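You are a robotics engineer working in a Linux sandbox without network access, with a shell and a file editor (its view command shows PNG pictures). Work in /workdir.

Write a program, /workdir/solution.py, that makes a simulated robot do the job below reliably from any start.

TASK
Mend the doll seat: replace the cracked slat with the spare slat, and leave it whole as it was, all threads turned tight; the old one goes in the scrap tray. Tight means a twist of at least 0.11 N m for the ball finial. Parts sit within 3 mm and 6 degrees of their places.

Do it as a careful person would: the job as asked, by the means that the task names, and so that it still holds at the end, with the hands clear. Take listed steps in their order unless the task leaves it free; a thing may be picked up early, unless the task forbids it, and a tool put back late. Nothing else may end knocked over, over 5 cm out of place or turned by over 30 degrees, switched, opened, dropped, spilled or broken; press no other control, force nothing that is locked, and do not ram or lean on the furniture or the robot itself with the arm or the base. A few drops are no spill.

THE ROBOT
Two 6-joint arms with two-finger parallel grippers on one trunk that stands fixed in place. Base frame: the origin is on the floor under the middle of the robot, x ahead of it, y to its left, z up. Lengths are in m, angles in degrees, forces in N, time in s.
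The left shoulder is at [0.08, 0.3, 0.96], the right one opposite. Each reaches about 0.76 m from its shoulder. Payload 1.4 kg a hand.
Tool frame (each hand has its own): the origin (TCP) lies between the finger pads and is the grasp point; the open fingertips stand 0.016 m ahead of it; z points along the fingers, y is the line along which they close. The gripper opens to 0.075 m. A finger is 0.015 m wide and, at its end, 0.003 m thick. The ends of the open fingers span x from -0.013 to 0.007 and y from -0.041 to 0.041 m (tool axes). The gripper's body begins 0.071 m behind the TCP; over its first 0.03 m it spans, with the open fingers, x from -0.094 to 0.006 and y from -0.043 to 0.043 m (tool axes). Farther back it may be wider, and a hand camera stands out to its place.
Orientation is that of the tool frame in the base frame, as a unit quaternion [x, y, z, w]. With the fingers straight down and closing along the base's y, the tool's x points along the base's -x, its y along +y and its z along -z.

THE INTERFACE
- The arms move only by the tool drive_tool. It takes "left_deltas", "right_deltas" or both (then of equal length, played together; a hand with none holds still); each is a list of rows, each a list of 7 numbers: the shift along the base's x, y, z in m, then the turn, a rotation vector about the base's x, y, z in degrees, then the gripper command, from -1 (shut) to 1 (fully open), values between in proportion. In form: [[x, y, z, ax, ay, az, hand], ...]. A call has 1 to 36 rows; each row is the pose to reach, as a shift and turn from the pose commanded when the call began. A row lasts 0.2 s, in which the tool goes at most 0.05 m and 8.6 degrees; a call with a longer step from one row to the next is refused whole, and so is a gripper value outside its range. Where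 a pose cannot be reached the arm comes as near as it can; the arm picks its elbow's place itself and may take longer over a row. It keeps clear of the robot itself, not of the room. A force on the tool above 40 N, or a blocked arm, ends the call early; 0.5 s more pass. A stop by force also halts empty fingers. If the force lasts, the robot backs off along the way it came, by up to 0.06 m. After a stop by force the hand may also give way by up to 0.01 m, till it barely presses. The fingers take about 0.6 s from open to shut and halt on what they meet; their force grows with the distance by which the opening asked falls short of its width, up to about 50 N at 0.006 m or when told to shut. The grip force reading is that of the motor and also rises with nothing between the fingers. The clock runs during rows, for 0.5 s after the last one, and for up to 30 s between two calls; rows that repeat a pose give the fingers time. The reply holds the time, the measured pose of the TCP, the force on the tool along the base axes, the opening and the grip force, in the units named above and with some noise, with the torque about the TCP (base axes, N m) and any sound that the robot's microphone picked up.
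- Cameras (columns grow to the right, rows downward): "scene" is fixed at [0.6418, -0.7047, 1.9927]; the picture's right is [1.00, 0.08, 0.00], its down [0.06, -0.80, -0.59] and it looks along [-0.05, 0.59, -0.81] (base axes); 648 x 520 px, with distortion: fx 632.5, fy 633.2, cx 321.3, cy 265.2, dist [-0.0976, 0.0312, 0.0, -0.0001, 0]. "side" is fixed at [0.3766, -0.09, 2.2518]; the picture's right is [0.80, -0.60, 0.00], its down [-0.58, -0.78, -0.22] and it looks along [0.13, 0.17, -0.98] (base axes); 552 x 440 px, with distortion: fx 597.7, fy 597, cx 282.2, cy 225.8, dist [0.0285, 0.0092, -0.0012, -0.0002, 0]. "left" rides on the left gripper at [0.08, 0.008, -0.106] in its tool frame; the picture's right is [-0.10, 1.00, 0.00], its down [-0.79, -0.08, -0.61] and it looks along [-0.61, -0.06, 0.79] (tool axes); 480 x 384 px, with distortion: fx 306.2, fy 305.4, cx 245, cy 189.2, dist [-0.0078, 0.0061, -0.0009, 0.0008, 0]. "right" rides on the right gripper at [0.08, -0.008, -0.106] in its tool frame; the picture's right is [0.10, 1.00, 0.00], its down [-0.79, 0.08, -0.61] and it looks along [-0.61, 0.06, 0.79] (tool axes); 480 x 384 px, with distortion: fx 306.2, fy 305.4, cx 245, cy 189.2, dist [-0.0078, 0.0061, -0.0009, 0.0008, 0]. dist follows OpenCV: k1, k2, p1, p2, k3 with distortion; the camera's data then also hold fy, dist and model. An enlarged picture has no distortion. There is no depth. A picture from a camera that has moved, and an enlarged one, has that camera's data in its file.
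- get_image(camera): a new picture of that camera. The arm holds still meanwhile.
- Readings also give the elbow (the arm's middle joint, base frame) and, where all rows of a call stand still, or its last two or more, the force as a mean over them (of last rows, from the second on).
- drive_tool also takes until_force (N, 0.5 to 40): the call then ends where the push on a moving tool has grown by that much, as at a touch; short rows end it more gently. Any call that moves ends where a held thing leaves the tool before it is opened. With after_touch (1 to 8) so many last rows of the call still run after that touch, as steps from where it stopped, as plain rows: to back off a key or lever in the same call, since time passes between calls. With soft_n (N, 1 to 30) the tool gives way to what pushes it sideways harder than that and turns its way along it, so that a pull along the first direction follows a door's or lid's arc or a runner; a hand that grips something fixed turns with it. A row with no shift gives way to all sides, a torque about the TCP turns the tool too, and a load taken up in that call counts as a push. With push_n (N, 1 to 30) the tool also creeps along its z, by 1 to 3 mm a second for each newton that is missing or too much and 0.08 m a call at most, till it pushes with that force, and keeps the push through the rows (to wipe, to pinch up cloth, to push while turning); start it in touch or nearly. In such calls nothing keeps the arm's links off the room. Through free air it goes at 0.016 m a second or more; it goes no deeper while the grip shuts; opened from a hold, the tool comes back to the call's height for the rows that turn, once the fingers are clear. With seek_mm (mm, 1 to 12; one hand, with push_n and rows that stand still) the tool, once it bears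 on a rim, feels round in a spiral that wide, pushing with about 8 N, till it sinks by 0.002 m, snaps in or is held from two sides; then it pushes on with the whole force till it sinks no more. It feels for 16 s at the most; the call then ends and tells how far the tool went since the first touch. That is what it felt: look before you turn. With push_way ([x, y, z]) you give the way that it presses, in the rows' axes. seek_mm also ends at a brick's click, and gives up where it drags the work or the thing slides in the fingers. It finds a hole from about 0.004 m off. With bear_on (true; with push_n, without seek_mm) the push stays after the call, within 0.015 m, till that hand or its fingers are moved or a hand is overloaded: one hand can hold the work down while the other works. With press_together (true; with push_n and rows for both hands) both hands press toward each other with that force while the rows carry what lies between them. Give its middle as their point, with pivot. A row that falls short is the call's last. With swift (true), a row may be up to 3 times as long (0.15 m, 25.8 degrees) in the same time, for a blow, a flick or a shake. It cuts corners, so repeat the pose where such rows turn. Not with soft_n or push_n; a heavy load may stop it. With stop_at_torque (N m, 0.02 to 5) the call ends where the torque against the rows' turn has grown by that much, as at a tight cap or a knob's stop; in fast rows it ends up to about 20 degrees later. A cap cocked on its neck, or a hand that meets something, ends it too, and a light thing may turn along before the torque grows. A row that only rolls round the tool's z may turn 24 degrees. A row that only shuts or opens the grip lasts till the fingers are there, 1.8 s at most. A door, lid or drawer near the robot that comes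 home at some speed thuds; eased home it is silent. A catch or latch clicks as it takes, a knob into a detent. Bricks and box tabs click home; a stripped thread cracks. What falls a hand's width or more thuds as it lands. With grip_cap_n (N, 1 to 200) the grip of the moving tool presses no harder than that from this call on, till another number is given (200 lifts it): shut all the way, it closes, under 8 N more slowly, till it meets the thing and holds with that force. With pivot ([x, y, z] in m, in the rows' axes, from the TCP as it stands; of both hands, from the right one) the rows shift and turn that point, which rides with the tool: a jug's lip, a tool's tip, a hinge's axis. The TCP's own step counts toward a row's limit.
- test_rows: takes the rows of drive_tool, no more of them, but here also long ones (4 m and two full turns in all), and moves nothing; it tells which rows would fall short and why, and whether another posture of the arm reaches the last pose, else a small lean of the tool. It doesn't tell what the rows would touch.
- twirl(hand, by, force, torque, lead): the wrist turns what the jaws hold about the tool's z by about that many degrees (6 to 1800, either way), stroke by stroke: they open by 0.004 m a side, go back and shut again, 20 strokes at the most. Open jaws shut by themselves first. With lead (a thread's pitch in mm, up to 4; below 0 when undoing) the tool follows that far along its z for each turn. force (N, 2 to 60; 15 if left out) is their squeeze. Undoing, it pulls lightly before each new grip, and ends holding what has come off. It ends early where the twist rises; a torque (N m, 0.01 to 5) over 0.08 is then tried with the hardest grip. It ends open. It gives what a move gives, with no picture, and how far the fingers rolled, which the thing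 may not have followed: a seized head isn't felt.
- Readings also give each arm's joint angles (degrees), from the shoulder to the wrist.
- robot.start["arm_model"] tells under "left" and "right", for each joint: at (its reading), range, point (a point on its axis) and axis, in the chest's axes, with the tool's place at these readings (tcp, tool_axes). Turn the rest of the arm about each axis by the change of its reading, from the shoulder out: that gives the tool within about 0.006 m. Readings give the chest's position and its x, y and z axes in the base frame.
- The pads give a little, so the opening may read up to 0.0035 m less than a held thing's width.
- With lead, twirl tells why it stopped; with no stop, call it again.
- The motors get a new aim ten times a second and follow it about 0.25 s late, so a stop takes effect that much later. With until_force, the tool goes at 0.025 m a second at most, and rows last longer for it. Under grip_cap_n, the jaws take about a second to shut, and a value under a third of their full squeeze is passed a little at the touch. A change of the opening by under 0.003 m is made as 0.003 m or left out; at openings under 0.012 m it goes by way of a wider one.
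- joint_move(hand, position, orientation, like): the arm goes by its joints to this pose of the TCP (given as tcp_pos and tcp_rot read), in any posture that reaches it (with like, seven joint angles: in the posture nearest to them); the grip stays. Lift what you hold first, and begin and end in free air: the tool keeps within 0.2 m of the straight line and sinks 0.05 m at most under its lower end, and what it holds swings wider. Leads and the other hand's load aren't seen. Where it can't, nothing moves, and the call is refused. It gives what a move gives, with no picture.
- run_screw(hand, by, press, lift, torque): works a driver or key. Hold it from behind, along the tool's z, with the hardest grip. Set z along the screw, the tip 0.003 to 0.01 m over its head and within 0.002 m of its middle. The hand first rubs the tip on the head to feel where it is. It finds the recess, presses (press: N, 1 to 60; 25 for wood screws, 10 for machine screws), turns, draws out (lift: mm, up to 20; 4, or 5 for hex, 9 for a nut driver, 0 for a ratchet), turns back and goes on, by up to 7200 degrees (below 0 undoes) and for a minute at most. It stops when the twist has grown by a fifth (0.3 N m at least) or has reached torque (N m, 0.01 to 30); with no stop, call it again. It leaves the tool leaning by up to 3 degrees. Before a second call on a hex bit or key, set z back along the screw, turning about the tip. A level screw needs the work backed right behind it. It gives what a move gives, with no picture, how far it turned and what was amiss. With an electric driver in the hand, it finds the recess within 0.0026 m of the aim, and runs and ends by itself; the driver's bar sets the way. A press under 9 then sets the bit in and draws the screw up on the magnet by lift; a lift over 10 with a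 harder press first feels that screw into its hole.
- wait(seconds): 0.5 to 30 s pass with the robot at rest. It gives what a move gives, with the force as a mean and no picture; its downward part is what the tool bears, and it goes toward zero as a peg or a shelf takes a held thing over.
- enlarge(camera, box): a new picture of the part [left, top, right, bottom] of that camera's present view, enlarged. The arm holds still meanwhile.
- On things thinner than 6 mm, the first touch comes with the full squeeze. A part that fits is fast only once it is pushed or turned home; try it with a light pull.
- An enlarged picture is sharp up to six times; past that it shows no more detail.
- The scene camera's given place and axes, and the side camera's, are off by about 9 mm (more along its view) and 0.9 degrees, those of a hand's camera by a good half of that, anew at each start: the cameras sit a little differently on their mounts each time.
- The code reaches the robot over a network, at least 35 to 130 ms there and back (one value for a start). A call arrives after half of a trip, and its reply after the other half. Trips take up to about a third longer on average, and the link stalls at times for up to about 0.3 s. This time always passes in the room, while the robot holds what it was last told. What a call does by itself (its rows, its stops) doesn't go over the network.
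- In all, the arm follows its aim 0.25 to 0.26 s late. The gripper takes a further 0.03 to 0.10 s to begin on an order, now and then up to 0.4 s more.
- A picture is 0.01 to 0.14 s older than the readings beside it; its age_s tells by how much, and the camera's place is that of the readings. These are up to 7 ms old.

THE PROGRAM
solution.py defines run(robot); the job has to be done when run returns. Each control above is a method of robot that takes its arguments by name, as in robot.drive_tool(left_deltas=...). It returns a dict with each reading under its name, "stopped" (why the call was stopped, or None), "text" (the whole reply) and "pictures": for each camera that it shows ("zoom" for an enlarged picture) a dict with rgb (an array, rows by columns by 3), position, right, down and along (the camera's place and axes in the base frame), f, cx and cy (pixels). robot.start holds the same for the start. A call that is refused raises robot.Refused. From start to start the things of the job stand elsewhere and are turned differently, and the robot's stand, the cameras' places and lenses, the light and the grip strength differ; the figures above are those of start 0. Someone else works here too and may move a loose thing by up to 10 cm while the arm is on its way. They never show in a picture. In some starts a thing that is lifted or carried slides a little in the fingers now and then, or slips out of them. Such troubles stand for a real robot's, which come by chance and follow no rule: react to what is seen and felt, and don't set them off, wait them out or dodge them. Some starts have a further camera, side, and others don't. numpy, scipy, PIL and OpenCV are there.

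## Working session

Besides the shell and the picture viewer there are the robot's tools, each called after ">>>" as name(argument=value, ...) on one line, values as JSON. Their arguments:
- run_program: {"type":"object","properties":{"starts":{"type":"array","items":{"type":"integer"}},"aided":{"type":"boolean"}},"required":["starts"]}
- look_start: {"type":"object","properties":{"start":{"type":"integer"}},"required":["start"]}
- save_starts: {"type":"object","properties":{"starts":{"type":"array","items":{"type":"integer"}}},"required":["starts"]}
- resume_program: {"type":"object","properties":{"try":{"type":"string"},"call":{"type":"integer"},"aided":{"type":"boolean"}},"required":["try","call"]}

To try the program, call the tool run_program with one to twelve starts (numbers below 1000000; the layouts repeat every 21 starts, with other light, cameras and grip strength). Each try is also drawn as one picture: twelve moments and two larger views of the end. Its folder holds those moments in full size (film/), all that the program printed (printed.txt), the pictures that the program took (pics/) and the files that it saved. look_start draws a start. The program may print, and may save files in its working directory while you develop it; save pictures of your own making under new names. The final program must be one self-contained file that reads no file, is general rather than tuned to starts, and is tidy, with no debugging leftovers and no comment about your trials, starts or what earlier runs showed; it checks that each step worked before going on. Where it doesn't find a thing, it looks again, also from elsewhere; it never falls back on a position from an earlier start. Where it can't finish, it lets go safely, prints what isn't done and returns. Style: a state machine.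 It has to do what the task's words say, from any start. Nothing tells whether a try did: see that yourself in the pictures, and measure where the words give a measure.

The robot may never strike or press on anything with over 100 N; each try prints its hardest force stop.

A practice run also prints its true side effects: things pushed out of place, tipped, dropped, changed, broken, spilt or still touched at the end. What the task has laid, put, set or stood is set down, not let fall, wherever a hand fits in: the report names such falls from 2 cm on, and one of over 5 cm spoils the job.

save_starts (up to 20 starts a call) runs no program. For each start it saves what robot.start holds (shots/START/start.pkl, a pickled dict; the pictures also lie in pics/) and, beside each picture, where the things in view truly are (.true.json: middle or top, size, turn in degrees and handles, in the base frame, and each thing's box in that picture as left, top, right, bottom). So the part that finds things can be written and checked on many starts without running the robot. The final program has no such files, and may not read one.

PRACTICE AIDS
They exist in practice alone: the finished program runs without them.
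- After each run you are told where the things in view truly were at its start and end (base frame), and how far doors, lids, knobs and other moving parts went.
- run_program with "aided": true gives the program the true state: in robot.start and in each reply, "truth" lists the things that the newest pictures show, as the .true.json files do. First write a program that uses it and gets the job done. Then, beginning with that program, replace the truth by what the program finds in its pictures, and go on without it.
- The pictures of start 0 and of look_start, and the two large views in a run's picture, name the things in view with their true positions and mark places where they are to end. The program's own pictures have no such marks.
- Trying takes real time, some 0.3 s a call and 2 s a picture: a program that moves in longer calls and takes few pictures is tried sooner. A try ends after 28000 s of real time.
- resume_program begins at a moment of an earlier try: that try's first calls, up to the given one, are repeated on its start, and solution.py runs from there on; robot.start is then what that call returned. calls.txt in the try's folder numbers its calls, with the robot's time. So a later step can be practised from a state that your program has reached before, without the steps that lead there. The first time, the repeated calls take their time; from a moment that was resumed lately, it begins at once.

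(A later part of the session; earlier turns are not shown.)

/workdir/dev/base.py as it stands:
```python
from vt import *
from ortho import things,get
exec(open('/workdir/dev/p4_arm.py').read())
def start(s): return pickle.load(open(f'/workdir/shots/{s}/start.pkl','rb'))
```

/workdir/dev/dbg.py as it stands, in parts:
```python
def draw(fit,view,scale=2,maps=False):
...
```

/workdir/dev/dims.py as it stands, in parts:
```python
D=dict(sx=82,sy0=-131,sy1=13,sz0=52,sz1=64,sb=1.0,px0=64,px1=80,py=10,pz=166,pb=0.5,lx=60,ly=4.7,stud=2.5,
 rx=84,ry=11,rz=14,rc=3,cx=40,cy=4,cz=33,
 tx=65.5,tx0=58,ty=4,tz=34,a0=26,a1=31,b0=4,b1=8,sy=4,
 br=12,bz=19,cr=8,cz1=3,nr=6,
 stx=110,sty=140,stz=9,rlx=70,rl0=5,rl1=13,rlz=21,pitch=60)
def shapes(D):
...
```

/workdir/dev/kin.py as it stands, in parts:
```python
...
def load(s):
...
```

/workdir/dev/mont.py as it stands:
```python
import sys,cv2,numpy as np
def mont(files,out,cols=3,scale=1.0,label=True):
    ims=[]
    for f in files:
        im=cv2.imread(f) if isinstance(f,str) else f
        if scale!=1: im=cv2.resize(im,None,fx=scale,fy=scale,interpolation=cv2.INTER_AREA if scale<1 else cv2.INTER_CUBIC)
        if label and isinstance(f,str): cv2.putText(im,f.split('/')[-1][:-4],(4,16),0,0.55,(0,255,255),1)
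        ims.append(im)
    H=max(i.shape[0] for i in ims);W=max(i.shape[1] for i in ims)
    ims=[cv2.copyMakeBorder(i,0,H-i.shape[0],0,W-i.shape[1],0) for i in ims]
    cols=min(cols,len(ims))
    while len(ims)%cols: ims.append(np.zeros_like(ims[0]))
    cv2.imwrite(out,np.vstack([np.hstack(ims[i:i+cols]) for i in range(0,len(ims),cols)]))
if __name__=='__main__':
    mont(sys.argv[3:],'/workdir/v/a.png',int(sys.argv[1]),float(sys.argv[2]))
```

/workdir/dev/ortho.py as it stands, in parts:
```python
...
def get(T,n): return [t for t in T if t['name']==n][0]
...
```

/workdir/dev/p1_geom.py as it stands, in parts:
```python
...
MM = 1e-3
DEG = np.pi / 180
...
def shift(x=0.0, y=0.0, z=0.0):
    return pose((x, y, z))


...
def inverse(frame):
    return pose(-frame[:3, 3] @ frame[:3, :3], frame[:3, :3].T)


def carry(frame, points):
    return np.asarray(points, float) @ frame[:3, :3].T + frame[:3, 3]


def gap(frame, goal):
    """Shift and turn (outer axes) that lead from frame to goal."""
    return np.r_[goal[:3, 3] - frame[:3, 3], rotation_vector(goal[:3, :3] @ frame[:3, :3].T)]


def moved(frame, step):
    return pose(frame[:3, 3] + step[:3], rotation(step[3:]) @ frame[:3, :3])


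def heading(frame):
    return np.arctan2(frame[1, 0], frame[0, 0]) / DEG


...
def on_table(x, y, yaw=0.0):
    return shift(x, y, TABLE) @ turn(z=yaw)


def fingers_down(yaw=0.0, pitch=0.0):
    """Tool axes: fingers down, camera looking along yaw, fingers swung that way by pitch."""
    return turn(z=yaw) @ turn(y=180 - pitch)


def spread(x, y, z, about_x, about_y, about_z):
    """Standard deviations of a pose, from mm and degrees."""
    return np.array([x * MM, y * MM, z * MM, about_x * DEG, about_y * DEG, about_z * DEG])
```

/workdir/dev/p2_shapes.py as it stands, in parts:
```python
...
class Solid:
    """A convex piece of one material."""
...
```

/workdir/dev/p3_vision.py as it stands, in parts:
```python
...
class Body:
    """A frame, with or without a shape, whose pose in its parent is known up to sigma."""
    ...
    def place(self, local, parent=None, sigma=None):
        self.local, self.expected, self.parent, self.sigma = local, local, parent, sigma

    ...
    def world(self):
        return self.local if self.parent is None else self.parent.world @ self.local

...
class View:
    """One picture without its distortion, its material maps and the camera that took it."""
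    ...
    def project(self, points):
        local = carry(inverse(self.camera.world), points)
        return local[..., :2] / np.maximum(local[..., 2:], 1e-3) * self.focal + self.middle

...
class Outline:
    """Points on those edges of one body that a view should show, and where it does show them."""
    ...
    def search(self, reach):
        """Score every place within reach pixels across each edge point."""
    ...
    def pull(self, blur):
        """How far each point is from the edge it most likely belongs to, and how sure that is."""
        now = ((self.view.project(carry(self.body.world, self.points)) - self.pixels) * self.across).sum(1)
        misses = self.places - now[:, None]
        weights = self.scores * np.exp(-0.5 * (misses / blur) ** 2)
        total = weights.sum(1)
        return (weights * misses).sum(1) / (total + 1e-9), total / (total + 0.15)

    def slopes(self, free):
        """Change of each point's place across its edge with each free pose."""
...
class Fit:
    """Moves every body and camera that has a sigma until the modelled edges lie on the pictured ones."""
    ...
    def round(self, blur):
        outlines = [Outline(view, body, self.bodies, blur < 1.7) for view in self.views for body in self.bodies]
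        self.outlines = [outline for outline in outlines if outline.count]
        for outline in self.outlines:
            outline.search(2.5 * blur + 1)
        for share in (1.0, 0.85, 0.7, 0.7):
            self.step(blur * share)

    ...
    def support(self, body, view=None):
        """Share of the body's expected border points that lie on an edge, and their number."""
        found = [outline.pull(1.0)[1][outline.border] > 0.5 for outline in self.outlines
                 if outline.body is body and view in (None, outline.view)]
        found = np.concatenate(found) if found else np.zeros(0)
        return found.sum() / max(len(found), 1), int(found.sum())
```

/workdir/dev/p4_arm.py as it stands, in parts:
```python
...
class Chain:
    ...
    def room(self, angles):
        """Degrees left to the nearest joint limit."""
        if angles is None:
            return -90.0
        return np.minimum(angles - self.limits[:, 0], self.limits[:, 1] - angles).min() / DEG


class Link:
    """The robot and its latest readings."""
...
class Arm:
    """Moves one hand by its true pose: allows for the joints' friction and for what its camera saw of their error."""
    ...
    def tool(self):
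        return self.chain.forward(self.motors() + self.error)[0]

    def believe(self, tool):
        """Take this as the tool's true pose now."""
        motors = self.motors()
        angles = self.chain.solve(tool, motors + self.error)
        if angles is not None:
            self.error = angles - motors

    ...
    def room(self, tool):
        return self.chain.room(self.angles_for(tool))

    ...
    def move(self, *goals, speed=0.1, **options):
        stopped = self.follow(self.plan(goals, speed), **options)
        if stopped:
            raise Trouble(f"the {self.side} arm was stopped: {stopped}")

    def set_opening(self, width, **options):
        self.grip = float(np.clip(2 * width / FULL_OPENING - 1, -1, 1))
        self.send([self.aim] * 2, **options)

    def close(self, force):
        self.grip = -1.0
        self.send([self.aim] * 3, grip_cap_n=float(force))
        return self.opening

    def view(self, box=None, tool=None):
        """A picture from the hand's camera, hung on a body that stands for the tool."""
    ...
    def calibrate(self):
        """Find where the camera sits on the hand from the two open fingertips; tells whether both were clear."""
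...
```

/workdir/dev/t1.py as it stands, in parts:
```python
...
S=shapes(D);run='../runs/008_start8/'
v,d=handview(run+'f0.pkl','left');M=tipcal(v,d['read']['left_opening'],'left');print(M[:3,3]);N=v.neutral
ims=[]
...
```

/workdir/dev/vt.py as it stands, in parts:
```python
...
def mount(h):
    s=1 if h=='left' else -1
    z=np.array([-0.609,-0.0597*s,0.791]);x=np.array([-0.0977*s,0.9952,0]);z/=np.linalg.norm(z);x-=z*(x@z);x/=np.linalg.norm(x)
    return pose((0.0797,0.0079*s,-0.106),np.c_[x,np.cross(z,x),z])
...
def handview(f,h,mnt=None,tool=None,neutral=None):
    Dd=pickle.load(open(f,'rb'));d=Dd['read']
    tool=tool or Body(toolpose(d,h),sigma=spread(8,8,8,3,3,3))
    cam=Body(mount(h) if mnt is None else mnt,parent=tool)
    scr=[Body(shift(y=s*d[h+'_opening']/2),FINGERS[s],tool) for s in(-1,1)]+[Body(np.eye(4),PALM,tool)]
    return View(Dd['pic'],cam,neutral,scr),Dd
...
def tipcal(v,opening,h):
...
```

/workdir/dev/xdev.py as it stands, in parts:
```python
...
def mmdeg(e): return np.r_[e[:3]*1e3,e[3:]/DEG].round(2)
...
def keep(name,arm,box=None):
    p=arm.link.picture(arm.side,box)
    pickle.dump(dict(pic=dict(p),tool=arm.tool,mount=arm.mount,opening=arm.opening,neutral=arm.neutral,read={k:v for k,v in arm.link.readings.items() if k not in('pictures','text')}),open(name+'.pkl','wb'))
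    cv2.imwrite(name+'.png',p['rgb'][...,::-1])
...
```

View /workdir/v/a.png

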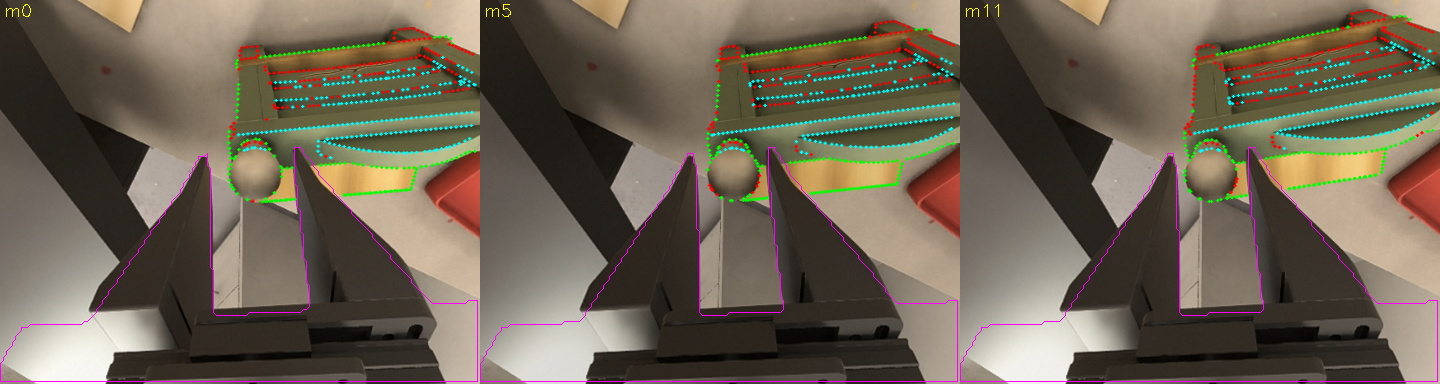

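```bash
cd /workdir/dev
cat >> dims.py <<'E'
_S=shapes(D);FRAME,RAIL,SLAT,FINIAL,STAND=[_S[k] for k in('frame','rail','slat','fin','stand')]
E
cat >> xdev.py <<'E'
import io,base64,time
def _names(): return {id(v):k for k,v in globals().items() if isinstance(v,type) and v.__module__==Body.__module__ or k in('FRAME','RAIL','SLAT','FINIAL','STAND','TRAY')}
class Counter:
    def __init__(s,r,n=0): s.r=r;s.n=n;s.start=r.start;s.Refused=r.Refused
    def __getattr__(s,k):
        def f(**a): s.n+=1;return getattr(s.r,k)(**a)
        return f
def checkpoint(job,tag=''):
    N=_names();rb=job.link.robot
    class P(pickle.Pickler):
        def persistent_id(s,o): return 'robot' if o is rb else N.get(id(o))
    job.link.readings={k:v for k,v in job.link.readings.items() if k!='pictures'}
    with open(f'cp_{rb.n}.pkl','wb') as f: P(f).dump(job)
    print(f'## cp {rb.n} {tag} t={job.link.readings["time_s"]}')
def restore(robot):
    rb=Counter(robot,CP_N)
    class U(pickle.Unpickler):
        def persistent_load(s,k): return rb if k=='robot' else globals()[k]
    return U(io.BytesIO(base64.b64decode(CP))).load()
def tr(link,*names,cam='left'):
    r=link.robot.get_image(camera=cam).get('truth',[])
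    print('      truth',[(t['name'][:7],t['centre'],t['yaw'],t['tilt']) for t in r if any(n in t['name'] for n in names) and 'centre' in t])
E
cat > mk.sh <<'E'
#!/bin/bash
# ./mk.sh files... ; CP=run:call embeds a checkpoint
cd /workdir/dev; cat p1_geom.py p2_shapes.py dims.py p3_vision.py p4_arm.py dbg.py xdev.py "$@" > ../solution.py
if [ -n "$CP" ]; then r=${CP%:*}; n=${CP#*:}; echo "CP_N=$n;CP='$(base64 -w0 ../runs/${r}_start*/cp_$n.pkl)'" >> ../solution.py; else echo "CP=None" >> ../solution.py; fi
python3 -m py_compile ../solution.py
E
cat > x1.py <<'E'
def az(P,y0=.3): return np.degrees(np.arctan2(P[1]-y0,P[0]-.06))
class Job:
    def __init__(s,robot):
        s.link=link=Link(robot);s.L=L=Arm(link,'left');s.R=Arm(link,'right')
        T={t['name']:t for t in robot.start['truth']};t=T['top rail']
        s.ch=ch=Body(on_table(*t['centre'][:2],t['yaw']),FRAME)
        s.sl=[Body(shift(z=0.064+0.034*i),SLAT,ch) for i in range(3)];s.rail=Body(shift(z=0.166),RAIL,ch)
        s.fin=[Body(shift(k*0.072,0,0.180),FINIAL,ch) for k in(-1,1)]
        t=T['slat stand'];s.st=Body(on_table(*t['centre'][:2],t['yaw']),STAND);s.spare=Body(shift(0,-.03,.009),SLAT,s.st)
        s.B=[ch,*s.sl,s.rail,*s.fin,s.st,s.spare];s.tool=Body(np.eye(4));s.home=ch.world
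        L.move(shift(0.33,0.3,0.97)@fingers_down(0),shift(0.38,0.45,0.85)@fingers_down(30));print(L.calibrate(),L.mount[:3,3]*1e3)
        L.move(shift(0.33,0.3,0.97)@fingers_down(0))
    def look(s,name=None,blur=8,free=(),box=None,quiet=False):
        a=s.L
        for b in s.B: b.place(b.local,b.parent,None)
        s.ch.place(s.ch.world,None,spread(5,5,.1,.1,.1,3));s.st.place(s.st.world,None,spread(3,3,.1,.1,.1,2))
        for b,sg in free: b.place(b.local,b.parent,sg)
        s.tool.place(a.tool,None,spread(3,3,3,1.5,1.5,1.5))
        v=a.view(box,s.tool);f=Fit([v],s.B,blur);a.believe(s.tool.world)
        if not quiet: print('look err',(a.error/DEG).round(2),'chair',(s.ch.world[:2,3]*1e3).round(1),round(heading(s.ch.world),1),np.round(f.support(s.ch),2),[mmdeg(gap(np.eye(4),b.local)) for b,_ in free])
        if name: cv2.imwrite(name+'.png',draw(f,v,1))
        return f
    def box(s,P,zoom):
        v=View(dict(rgb=np.zeros((8,8,3)),f=306,cx=245,cy=189),Body(s.L.tool@s.L.mount),np.zeros(2));u=v.project(P);h=np.array([240,192])/zoom
        u=np.clip(u,h,[480,384]-h);return [*(u-h),*(u+h)]
    def ball(s,i): return carry(s.fin[i].world,[0,0,.019])
    def G(s,i,yaw,dz=0,at=None):
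        P=s.ball(i) if at is None else at
        return shift(*(P+[0,0,dz]))@fingers_down(s.a0+yaw,s.pitch)@shift(0.001,0,-.008)
    def setup(s,i):
        s.a0=az(s.ball(i));best=None
        for s.pitch in(0,10,20,30,35):
            w=0
            while w<85 and min(s.L.room(s.G(i,k*(w+5),.014)) for k in(-1,0,1))>3: w+=5
            if best is None or w>best[0]+5: best=(w,s.pitch)
        s.w,s.pitch=best;print('stroke',best)
    def unscrew(s,i):
        L=s.L;s.setup(i);w=s.w;G=lambda y,dz=0:s.G(i,y,dz);f=s.fin[i]
        L.set_opening(.04);L.move(G(-w,.03));s.look(blur=14);L.move(G(-w),speed=.05)
        for k in range(30):
            s.look(free=[(f,spread(.2,.2,2,1,1,.1))],blur=6)
            if np.linalg.norm(gap(L.tool,G(-w))[:3])>.0025: L.move(G(-w,.006),G(-w,0),speed=.03)
            L.close(25 if k else 35)
            if k==0:
                push=s.ch.world[:3,:3]@[1.5*(1-2*i),-1.3,-12];L.move(G(-w+1),push=push,rest=2);L.move(G(-w+50),push=push)
            L.move(G(0,.0002),G(w,.0004),learn=False)
            if f.local[2,3]>.1835:
                z=f.local[2,3];L.move(G(w,.004),speed=.02,learn=False);keepl=f.local
                s.look(f'p{i}_{k}',free=[(f,spread(1,1,4,2,2,.1))],blur=8);tr(s.link,'finial','frame')
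                if f.local[2,3]>z+.002: break
                f.local=keepl;L.move(G(w,.0004),speed=.02,learn=False)
            L.set_opening(.036);L.move(G(0),G(-w))
        f.place(inverse(L.tool)@f.world,s.tool);s.tool.place(L.tool)
        L.move(shift(z=.009)@L.tool,speed=.02)
E
cat > e9.py <<'E'
def run(robot):
    j=Job(Counter(robot));t0=time.time()
    j.unscrew(0);j.look('up',free=[(j.fin[0],spread(1,1,1,2,2,2))]);tr(j.link,'finial','frame')
    keep('finz',j.L,j.box(carry(j.fin[0].world,[0,0,0]),5));checkpoint(j,'off');print(time.time()-t0)
E
./mk.sh x1.py e9.py
```

```text
(no output)
```

>>> run_program(starts=[8], aided=true)

```text
start 8: the program ran to its end; ended at 252 s after 100 calls; force stops 0; side effects: dc finial0 is still touched; picture: runs/013_start8/film.png
truly, at the start (base frame, m): doll seat frame middle [0.371, 0.044, 0.815], turned -8.0 degrees; spare slat middle [0.217, 0.318, 0.746], turned -47.0 degrees; back slat middle [0.379, 0.103, 0.835], turned -8.0 degrees; back slat middle [0.379, 0.103, 0.869], turned -8.0 degrees; top rail middle [0.379, 0.103, 0.903], turned -8.0 degrees; ball finial middle [0.308, 0.113, 0.916], turned -8.0 degrees; ball finial middle [0.451, 0.092, 0.916], turned -8.0 degrees; cracked slat middle [0.379, 0.103, 0.801], turned -8.0 degrees; scrap top [0.601, -0.12, 0.724], turned -50.0 degrees; slat stand middle [0.239, 0.339, 0.73], turned -47.0 degrees; scrap tray middle [0.601, -0.12, 0.737], turned -50.0 degrees
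truly, at the end (base frame, m): doll seat frame middle [0.357, 0.053, 0.815], turned 1.0 degrees; spare slat middle [0.217, 0.318, 0.746], turned -47.0 degrees; back slat middle [0.356, 0.112, 0.835], turned 1.0 degrees; back slat middle [0.356, 0.112, 0.869], turned 1.0 degrees; top rail middle [0.356, 0.112, 0.903], turned 1.0 degrees; ball finial middle [0.284, 0.109, 0.94], turned 34.0 degrees; ball finial middle [0.428, 0.114, 0.916], turned 1.0 degrees; cracked slat middle [0.356, 0.112, 0.801], turned 1.0 degrees; scrap top [0.601, -0.12, 0.724], turned -50.0 degrees; scrap tray middle [0.601, -0.12, 0.737], turned -50.0 degrees; slat stand middle [0.239, 0.339, 0.73], turned -47.0 degrees
5 -0.59  0.33 -0.79  0.5  -1.11] chair [373.4 108.4] -2.8 [ 0.71 96.  ] [array([-72.09,  -0.13, 183.56,  -0.07,  -0.09,  -0.  ])]
look err [ 0.72 -1.65  1.66 -2.32  0.83 -1.11] chair [374.6 110.4] -2.4 [  0.94 135.  ] [array([-71.92,  -0.44, 183.69,  -0.01,  -0.03,  -0.  ])]
      truth [('doll se', [0.369, 0.049, 0.815], -3.0, 0), ('ball fi', [0.3, 0.111, 0.921], 74.0, 0), ('ball fi', [0.444, 0.104, 0.916], -3.0, 0)]
look err [ 0.51 -0.51  0.38 -0.86  0.6  -0.81] chair [373.8 109.5] -2.3 [ 0.69 86.  ] [array([-72.1 ,  -0.16, 183.92,  -0.02,  -0.12,   0.  ])]
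look err [ 0.87 -1.87  2.18 -2.92  1.14 -0.76] chair [372.6 112.3] -2.1 [  0.94 137.  ] [array([-71.79,  -0.4 , 184.16,   0.  ,   0.19,  -0.  ])]
      truth [('doll se', [0.366, 0.051, 0.816], -2.0, 1), ('ball fi', [0.298, 0.113, 0.923], -115.0, 1), ('ball fi', [0.442, 0.107, 0.916], -2.0, 1)]
look err [ 0.47 -0.33  0.03 -0.75  0.79 -0.91] chair [369.9 111. ] -2.4 [ 0.69 83.  ] [array([-72.17,  -0.16, 184.36,  -0.12,  -0.36,   0.  ])]
look err [ 0.64 -1.41  1.56 -2.54  0.93 -0.92] chair [367.9 112.8] -0.7 [  0.94 134.  ] [array([-71.93,  -0.35, 184.61,  -0.17,  -0.08,  -0.  ])]
      truth [('doll se', [0.362, 0.051, 0.815], -1.0, 1), ('ball fi', [0.292, 0.112, 0.922], 53.0, 0), ('ball fi', [0.436, 0.109, 0.916], -1.0, 1)]
look err [ 0.35 -0.03 -0.27 -0.61  0.79 -1.09] chair [365.9 111. ] -0.7 [ 0.77 77.  ] [array([-72.22,  -0.15, 184.84,  -0.15,  -0.37,  -0.  ])]
look err [ 0.53 -1.36  1.59 -2.64  1.05 -0.84] chair [363.6 113.9] 0.8 [  0.93 135.  ] [array([-71.83,  -0.26, 184.89,  -0.08,  -0.11,  -0.  ])]
      truth [('doll se', [0.359, 0.053, 0.816], 1.0, 1), ('ball fi', [0.288, 0.112, 0.923], -136.0, 1), ('ball fi', [0.432, 0.113, 0.916], 1.0, 1)]
look err [ 0.29  0.24 -0.66 -0.4   0.77 -1.21] chair [361.3 113.3] 0.9 [ 0.75 65.  ] [array([-72.24,  -0.17, 185.44,  -0.23,  -0.36,  -0.  ])]
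look err [ 0.37 -0.74  0.52 -1.68  0.46 -1.05] chair [362. 115.] 1.6 [  0.94 132.  ] [array([-71.64,  -0.15, 187.71,   0.07,  -0.39,   0.  ])]
      truth [('doll se', [0.357, 0.053, 0.815], 1.0, 0), ('ball fi', [0.284, 0.109, 0.931], 34.0, 1), ('ball fi', [0.428, 0.114, 0.916], 1.0, 0)]
look err [ 0.42 -0.56  0.26 -1.51  0.47 -1.09] chair [361.8 114.9] 1.5 [  0.94 130.  ] [array([ -3.36,  -0.05,  29.84, -70.97, 165.12,  -4.78])]
      truth [('doll se', [0.357, 0.053, 0.815], 1.0, 0), ('ball fi', [0.284, 0.109, 0.939], 34.0, 1), ('ball fi', [0.428, 0.114, 0.916], 1.0, 0)]
## cp 100 off t=250.9
397.9806241989136
```

```bash
cd /workdir; cat runs/013_start8/printed.txt | cut -c1-220; ls runs/013_start8
```

```text
True [  79.22    4.93 -107.25]
stroke (85, 0)
look err [ 0.32 -0.75  0.39 -0.58  0.38 -0.96] chair [380.3 105. ] -7.9 [ 0.73 73.  ] []
look err [ 0.51 -0.8   0.44 -0.73  0.63 -1.08] chair [380.5 105.7] -7.8 [ 0.75 99.  ] [array([-71.97,  -0.03, 180.12,  -0.13,   0.27,  -0.  ])]
look err [ 0.31 -0.69  0.38 -0.64  0.37 -1.15] chair [379.3 105.8] -7.1 [ 0.71 97.  ] [array([-71.95,  -0.06, 180.39,  -0.09,   0.49,  -0.  ])]
look err [ 0.43 -0.72  0.49 -0.75  0.66 -1.03] chair [378.9 105.9] -6.9 [  0.72 100.  ] [array([-71.95,  -0.09, 180.73,   0.04,   0.44,  -0.  ])]
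look err [ 0.41 -0.66  0.41 -0.74  0.61 -1.05] chair [377.4 106.8] -5.9 [ 0.69 95.  ] [array([-71.97,  -0.09, 181.3 ,  -0.05,   0.32,  -0.  ])]
look err [ 0.44 -0.71  0.48 -0.87  0.68 -1.06] chair [376.8 106.8] -5.5 [ 0.72 94.  ] [array([-71.97,  -0.11, 181.67,  -0.11,   0.09,  -0.  ])]
look err [ 0.42 -0.68  0.47 -0.86  0.63 -1.04] chair [376.1 107.4] -5.1 [ 0.72 93.  ] [array([-71.99,  -0.11, 182.14,  -0.14,   0.16,  -0.  ])]
look err [ 0.42 -0.59  0.35 -0.77  0.66 -1.06] chair [374.9 108.2] -4.4 [ 0.72 94.  ] [array([-72.03,  -0.12, 182.67,  -0.14,  -0.01,  -0.  ])]
look err [ 0.43 -0.67  0.4  -0.8   0.71 -1.05] chair [374.4 108.1] -3.9 [ 0.71 93.  ] [array([-72.09,  -0.11, 183.13,  -0.12,  -0.15,  -0.  ])]
look err [ 0.35 -0.59  0.33 -0.79  0.5  -1.11] chair [373.4 108.4] -2.8 [ 0.71 96.  ] [array([-72.09,  -0.13, 183.56,  -0.07,  -0.09,  -0.  ])]
look err [ 0.72 -1.65  1.66 -2.32  0.83 -1.11] chair [374.6 110.4] -2.4 [  0.94 135.  ] [array([-71.92,  -0.44, 183.69,  -0.01,  -0.03,  -0.  ])]
      truth [('doll se', [0.369, 0.049, 0.815], -3.0, 0), ('ball fi', [0.3, 0.111, 0.921], 74.0, 0), ('ball fi', [0.444, 0.104, 0.916], -3.0, 0)]
look err [ 0.51 -0.51  0.38 -0.86  0.6  -0.81] chair [373.8 109.5] -2.3 [ 0.69 86.  ] [array([-72.1 ,  -0.16, 183.92,  -0.02,  -0.12,   0.  ])]
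look err [ 0.87 -1.87  2.18 -2.92  1.14 -0.76] chair [372.6 112.3] -2.1 [  0.94 137.  ] [array([-71.79,  -0.4 , 184.16,   0.  ,   0.19,  -0.  ])]
      truth [('doll se', [0.366, 0.051, 0.816], -2.0, 1), ('ball fi', [0.298, 0.113, 0.923], -115.0, 1), ('ball fi', [0.442, 0.107, 0.916], -2.0, 1)]
look err [ 0.47 -0.33  0.03 -0.75  0.79 -0.91] chair [369.9 111. ] -2.4 [ 0.69 83.  ] [array([-72.17,  -0.16, 184.36,  -0.12,  -0.36,   0.  ])]
look err [ 0.64 -1.41  1.56 -2.54  0.93 -0.92] chair [367.9 112.8] -0.7 [  0.94 134.  ] [array([-71.93,  -0.35, 184.61,  -0.17,  -0.08,  -0.  ])]
      truth [('doll se', [0.362, 0.051, 0.815], -1.0, 1), ('ball fi', [0.292, 0.112, 0.922], 53.0, 0), ('ball fi', [0.436, 0.109, 0.916], -1.0, 1)]
look err [ 0.35 -0.03 -0.27 -0.61  0.79 -1.09] chair [365.9 111. ] -0.7 [ 0.77 77.  ] [array([-72.22,  -0.15, 184.84,  -0.15,  -0.37,  -0.  ])]
look err [ 0.53 -1.36  1.59 -2.64  1.05 -0.84] chair [363.6 113.9] 0.8 [  0.93 135.  ] [array([-71.83,  -0.26, 184.89,  -0.08,  -0.11,  -0.  ])]
      truth [('doll se', [0.359, 0.053, 0.816], 1.0, 1), ('ball fi', [0.288, 0.112, 0.923], -136.0, 1), ('ball fi', [0.432, 0.113, 0.916], 1.0, 1)]
look err [ 0.29  0.24 -0.66 -0.4   0.77 -1.21] chair [361.3 113.3] 0.9 [ 0.75 65.  ] [array([-72.24,  -0.17, 185.44,  -0.23,  -0.36,  -0.  ])]
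look err [ 0.37 -0.74  0.52 -1.68  0.46 -1.05] chair [362. 115.] 1.6 [  0.94 132.  ] [array([-71.64,  -0.15, 187.71,   0.07,  -0.39,   0.  ])]
      truth [('doll se', [0.357, 0.053, 0.815], 1.0, 0), ('ball fi', [0.284, 0.109, 0.931], 34.0, 1), ('ball fi', [0.428, 0.114, 0.916], 1.0, 0)]
look err [ 0.42 -0.56  0.26 -1.51  0.47 -1.09] chair [361.8 114.9] 1.5 [  0.94 130.  ] [array([ -3.36,  -0.05,  29.84, -70.97, 165.12,  -4.78])]
      truth [('doll se', [0.357, 0.053, 0.815], 1.0, 0), ('ball fi', [0.284, 0.109, 0.939], 34.0, 1), ('ball fi', [0.428, 0.114, 0.916], 1.0, 0)]
## cp 100 off t=250.9
397.9806241989136
calls.txt
cp_100.pkl
film
film.png
finz.pkl
finz.png
p0_10.png
p0_11.png
p0_12.png
p0_8.png
p0_9.png
pics
printed.txt
solution.py
up.png
```

```bash
cd /workdir/dev; python3 mont.py 3 1 ../runs/013_start8/{p0_12,up,finz}.png; sed -n 1,16p ../runs/013_start8/calls.txt; nproc; uptime
```

```text
1 4.4 s drive_tool
2 4.6 s get_image
3 7.9 s drive_tool
4 9.3 s drive_tool
5 14.2 s drive_tool
6 14.3 s get_image
7 16.6 s drive_tool
8 16.7 s get_image
9 18.8 s drive_tool
10 20.2 s drive_tool
11 23.0 s drive_tool
12 28.1 s drive_tool
13 29.3 s drive_tool
14 35.8 s drive_tool
15 35.9 s get_image
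16 37.7 s drive_tool
2
 03:57:14 up  2:10,  0 users,  load average: 0.00, 0.00, 0.00
```

View /workdir/v/a.png

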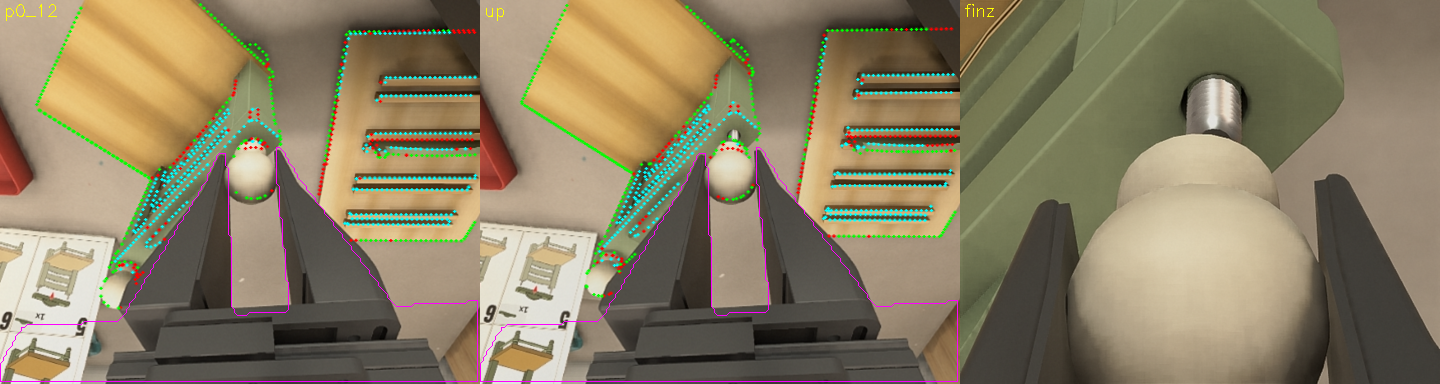

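```bash
cd /workdir/dev; ls ../runs/008_start8 | tr '\n' ' '; python3 mont.py 4 0.9 ../runs/008_start8/c*z.png ../runs/010_start8/z0.png
```

```text
c0.pkl c0.png c0z.pkl c0z.png c1.pkl c1.png c1z.pkl c1z.png c2.pkl c2.png c2z.pkl c2z.png c3.pkl c3.png c3z.pkl c3z.png c4.pkl c4.png c4z.pkl c4z.png c5.pkl c5.png c5z.pkl c5z.png c6.pkl c6.png c6z.pkl c6z.png c7.pkl c7.png c7z.pkl c7z.png calls.txt f0.pkl f0.png f1.pkl f1.png f2.pkl f2.png f3.pkl f3.png f4.pkl f4.png f5.pkl f5.png f6.pkl f6.png f7.pkl f7.png film film.png pics printed.txt s0.pkl s0.png s1.pkl s1.png s2.pkl s2.png s3.pkl s3.png s4.pkl s4.png s5.pkl s5.png s6.pkl s6.png solution.py 
```

View /workdir/v/a.png

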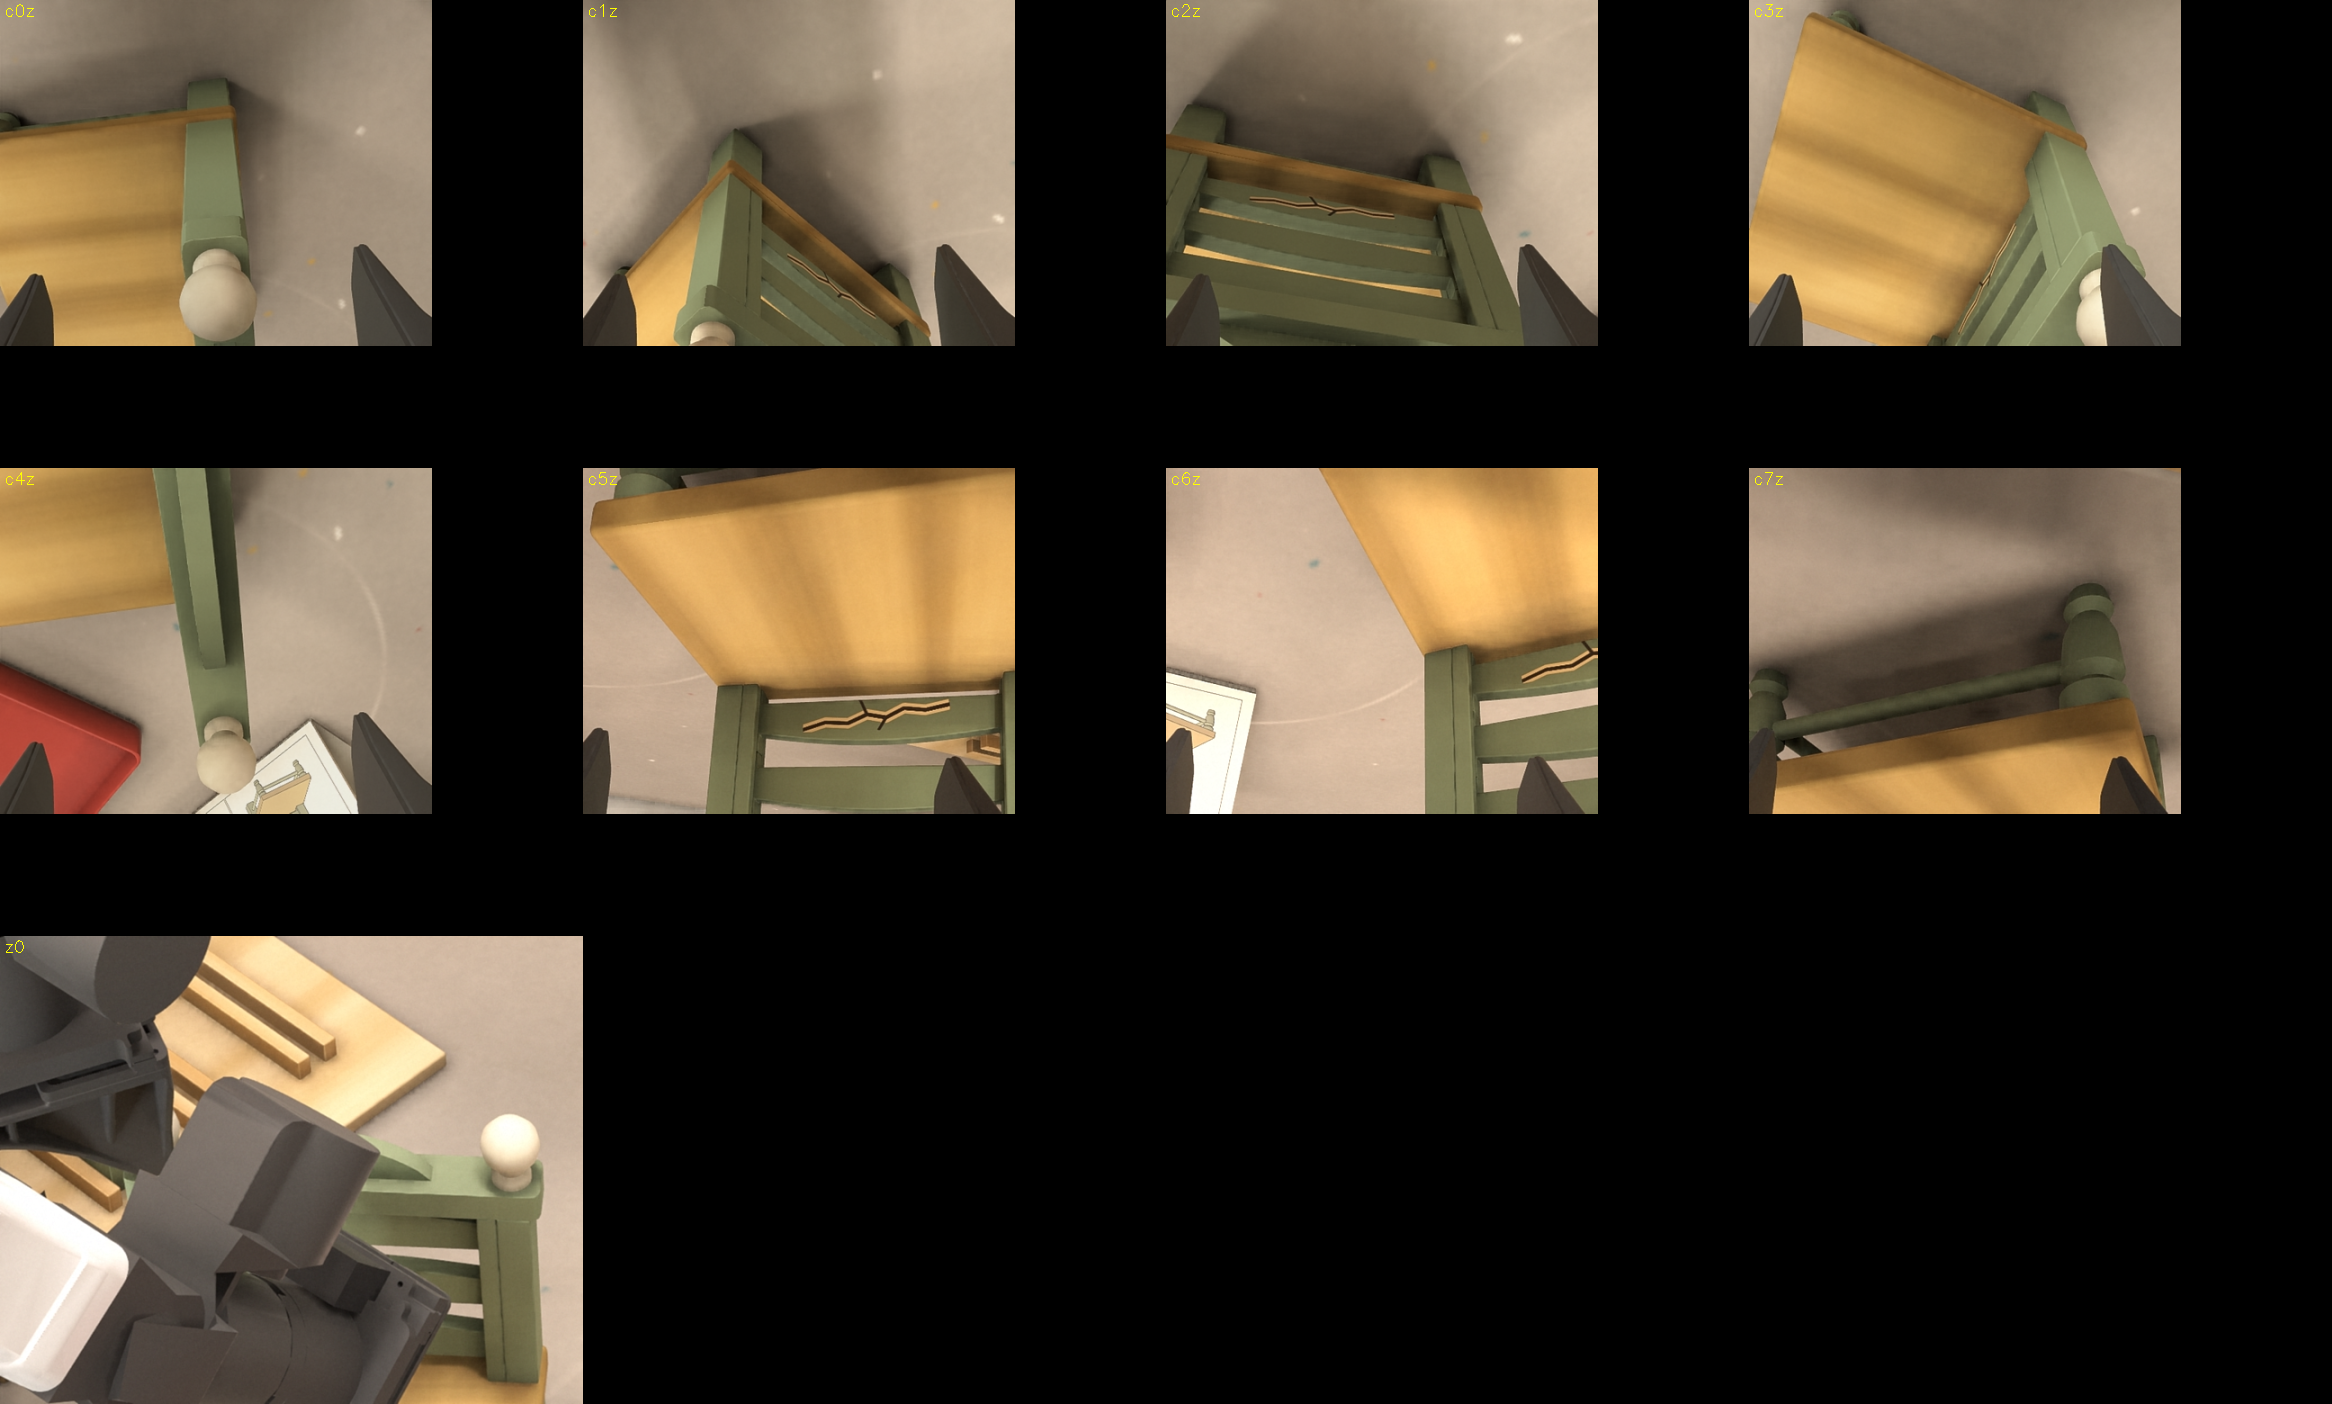

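```bash
cd /workdir/dev; cat > dimfit.py <<'E'
from base import *
_init=Solid.__init__
def init(s,p,m): _init(s,p,m);s.raw=np.asarray(p,float)*MM
Solid.__init__=init
class DimFit(Fit):
    """bodies carry .kind; names: dims to free"""
    def __init__(s,views,bodies,names,blur=4,sig=1.5,seen=None):
        s.names=names;s.D0=dict(D);s.sig=sig;s.seen=seen;s.reshape(bodies);Fit.__init__(s,views,bodies,blur)
    def reshape(s,bodies):
        s.S=shapes(D)
        for b in bodies: b.shape=s.S[b.kind]
    def round(s,blur):
        for rep in range(2 if blur<2.3 else 1):
            s.reshape(s.bodies)
            dS={n:shapes({**D,n:D[n]+.01}) for n in s.names}
            s.outlines=[]
            for v in s.views:
                bs=s.bodies if s.seen is None else s.seen[v]
                s.outlines+=[o for o in(Outline(v,b,bs,blur<2.3) for b in bs) if o.count]
            for o in s.outlines:
                o.search(2.5*blur+1);sh=o.body.shape
                E=np.concatenate([q.edges[:,:2] for q in sh]);sid=np.concatenate([[i]*len(q.edges) for i,q in enumerate(sh)])
                d=E[:,1]-E[:,0];t=np.clip(np.einsum('pej,ej->pe',o.points[:,None]-E[:,0],d)/(d*d).sum(1),0,1)
                k=np.linalg.norm(E[:,0]+t[...,None]*d-o.points[:,None],axis=2).argmin(1);t=t[np.arange(len(k)),k]
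                o.dP=np.zeros((o.count,3,len(s.names)))
                off=np.cumsum([0]+[len(q.raw) for q in sh]);raw=np.concatenate([q.raw for q in sh])
                ia=np.array([[off[sid[e]]+np.linalg.norm(sh[sid[e]].raw-E[e,j],axis=1).argmin() for j in(0,1)] for e in k])
                for c,n in enumerate(s.names):
                    r2=np.concatenate([q.raw for q in dS[n][o.body.kind]])
                    if r2.shape!=raw.shape: continue
                    dr=(r2-raw)/.01;dr[np.abs(dr).max(1)>.01]=0
                    o.dP[:,:,c]=dr[ia[:,0]]*(1-t[:,None])+dr[ia[:,1]]*t[:,None]
            for share in(1,.85,.7,.7): s.step(blur*share)
    def step(s,blur):
        n=6*len(s.free)
        trust=np.r_[np.concatenate([b.sigma**-2. for b in s.free]),[s.sig**-2.]*len(s.names)]
        drift=np.r_[np.concatenate([gap(np.eye(4),inverse(b.expected)@b.local) for b in s.free]),[D[k]-s.D0[k] for k in s.names]]
        A,g=np.diag(trust),-trust*drift
        for o in s.outlines:
            miss,sure=o.pull(blur);J=o.slopes(s.free);P=carry(o.body.world,o.points);p0=o.view.project(P)
            Jd=[((o.view.project(P+1e-2*o.dP[:,:,c]@o.body.world[:3,:3].T)-p0)*o.across).sum(1)/1e-2 for c in range(len(s.names))]
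            if Jd: J=np.c_[J,np.transpose(Jd)]
            w=sure*np.where(o.border,1,.5)/(.5+blur)**2;A+=J.T@(J*w[:,None]);g+=J.T@(w*miss)
        s.covariance=np.linalg.inv(A);x=s.covariance@g
        for b,c in zip(s.free,x[:n].reshape(-1,6)): b.local=b.local@moved(np.eye(4),c)
        for k,c in zip(s.names,x[n:]): D[k]+=c
        for o in s.outlines: o.points=o.points+o.dP@x[n:]
    def report(s):
        sd=np.sqrt(np.diag(s.covariance))[6*len(s.free):]
        print(', '.join(f'{k}={D[k]:.2f}({e:.2f})' for k,e in zip(s.names,sd)))
def K(kind,local,parent=None,sigma=None):
    b=Body(local,(),parent,sigma);b.kind=kind;return b
E
cat > t3.py <<'E'
from dimfit import *
R='../runs/008_start8/'
v,d=handview(R+'f0.pkl','left');M=tipcal(v,d['read']['left_opening'],'left');print(M[:3,3]*1e3);M[:3,3]=[.0792,.0049,-.1072]
ch=K('frame',on_table(.379,.103,-8),None,spread(5,5,.01,.01,.01,3))
B=[ch]+[K('slat',shift(z=.064+.034*i),ch,spread(.5,.5,.01,.01,.01,.3)) for i in range(3)]+[K('rail',shift(z=.166),ch,spread(.5,.5,.01,.01,.01,.3))]+[K('fin',shift(s*.072,0,.18),ch) for s in(-1,1)]
S=shapes(D)
for b in B:b.shape=S[b.kind]
V=[]
for i in range(8):
    d=pickle.load(open(R+f'c{i}.pkl','rb'));h=d.get('hand') or ('left' if i<5 else 'right')
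    v,d=handview(R+f'c{i}.pkl',h,M if h=='left' else None)
    sg=[b.sigma for b in B]
    for b in B:b.sigma=None
    f=Fit([v],B,14);print(i,h,f.support(ch))
    for b,s in zip(B,sg):b.sigma=s
    z=View(pickle.load(open(R+f'c{i}z.pkl','rb'))['pic'],v.camera,v.neutral,v.screens)
    if f.support(ch)[0]>.5: V+=[v,z]
names='sy0 sy1 sz0 px0 px1 py lx rx ry rc cx cy cz tx0 a0 a1 b0 b1 br bz cr cz1'.split()
f=DimFit(V,B,names,5);f.report()
for b in B[1:5]:print(b.local[:3,3]*1e3)
mont([draw(f,v,1.2) for v in V[1::2]],'/workdir/v/a.png',3)
E
time python3 t3.py
```

```text
[  79.353    4.877 -107.294]
0 left (np.float64(0.944954128440367), 103)
1 left (np.float64(0.8108108108108109), 90)
2 left (np.float64(0.8), 84)
3 left (np.float64(0.9375), 120)
4 left (np.float64(1.0), 45)
5 right (np.float64(0.99), 198)
6 right (np.float64(0.9333333333333333), 42)
7 right (np.float64(0.9469026548672567), 107)
sy0=-130.71(0.13), sy1=13.12(0.07), sz0=51.68(0.05), px0=58.27(0.05), px1=80.05(0.06), py=10.71(0.05), lx=59.86(1.43), rx=83.58(0.17), ry=10.90(0.04), rc=1.96(0.12), cx=41.19(0.36), cy=3.89(0.09), cz=32.98(0.19), tx0=57.73(0.31), a0=24.40(0.12), a1=29.53(0.07), b0=8.71(0.11), b1=8.71(0.08), br=11.90(0.04), bz=19.20(0.14), cr=7.87(0.06), cz1=4.39(0.20)
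[-0.029  0.112 64.004]
[ 0.269  0.355 97.997]
[  0.116   0.1   131.998]
[  0.005   0.08  166.004]
real	0m9.186s
user	0m12.057s
sys	0m0.308s
```

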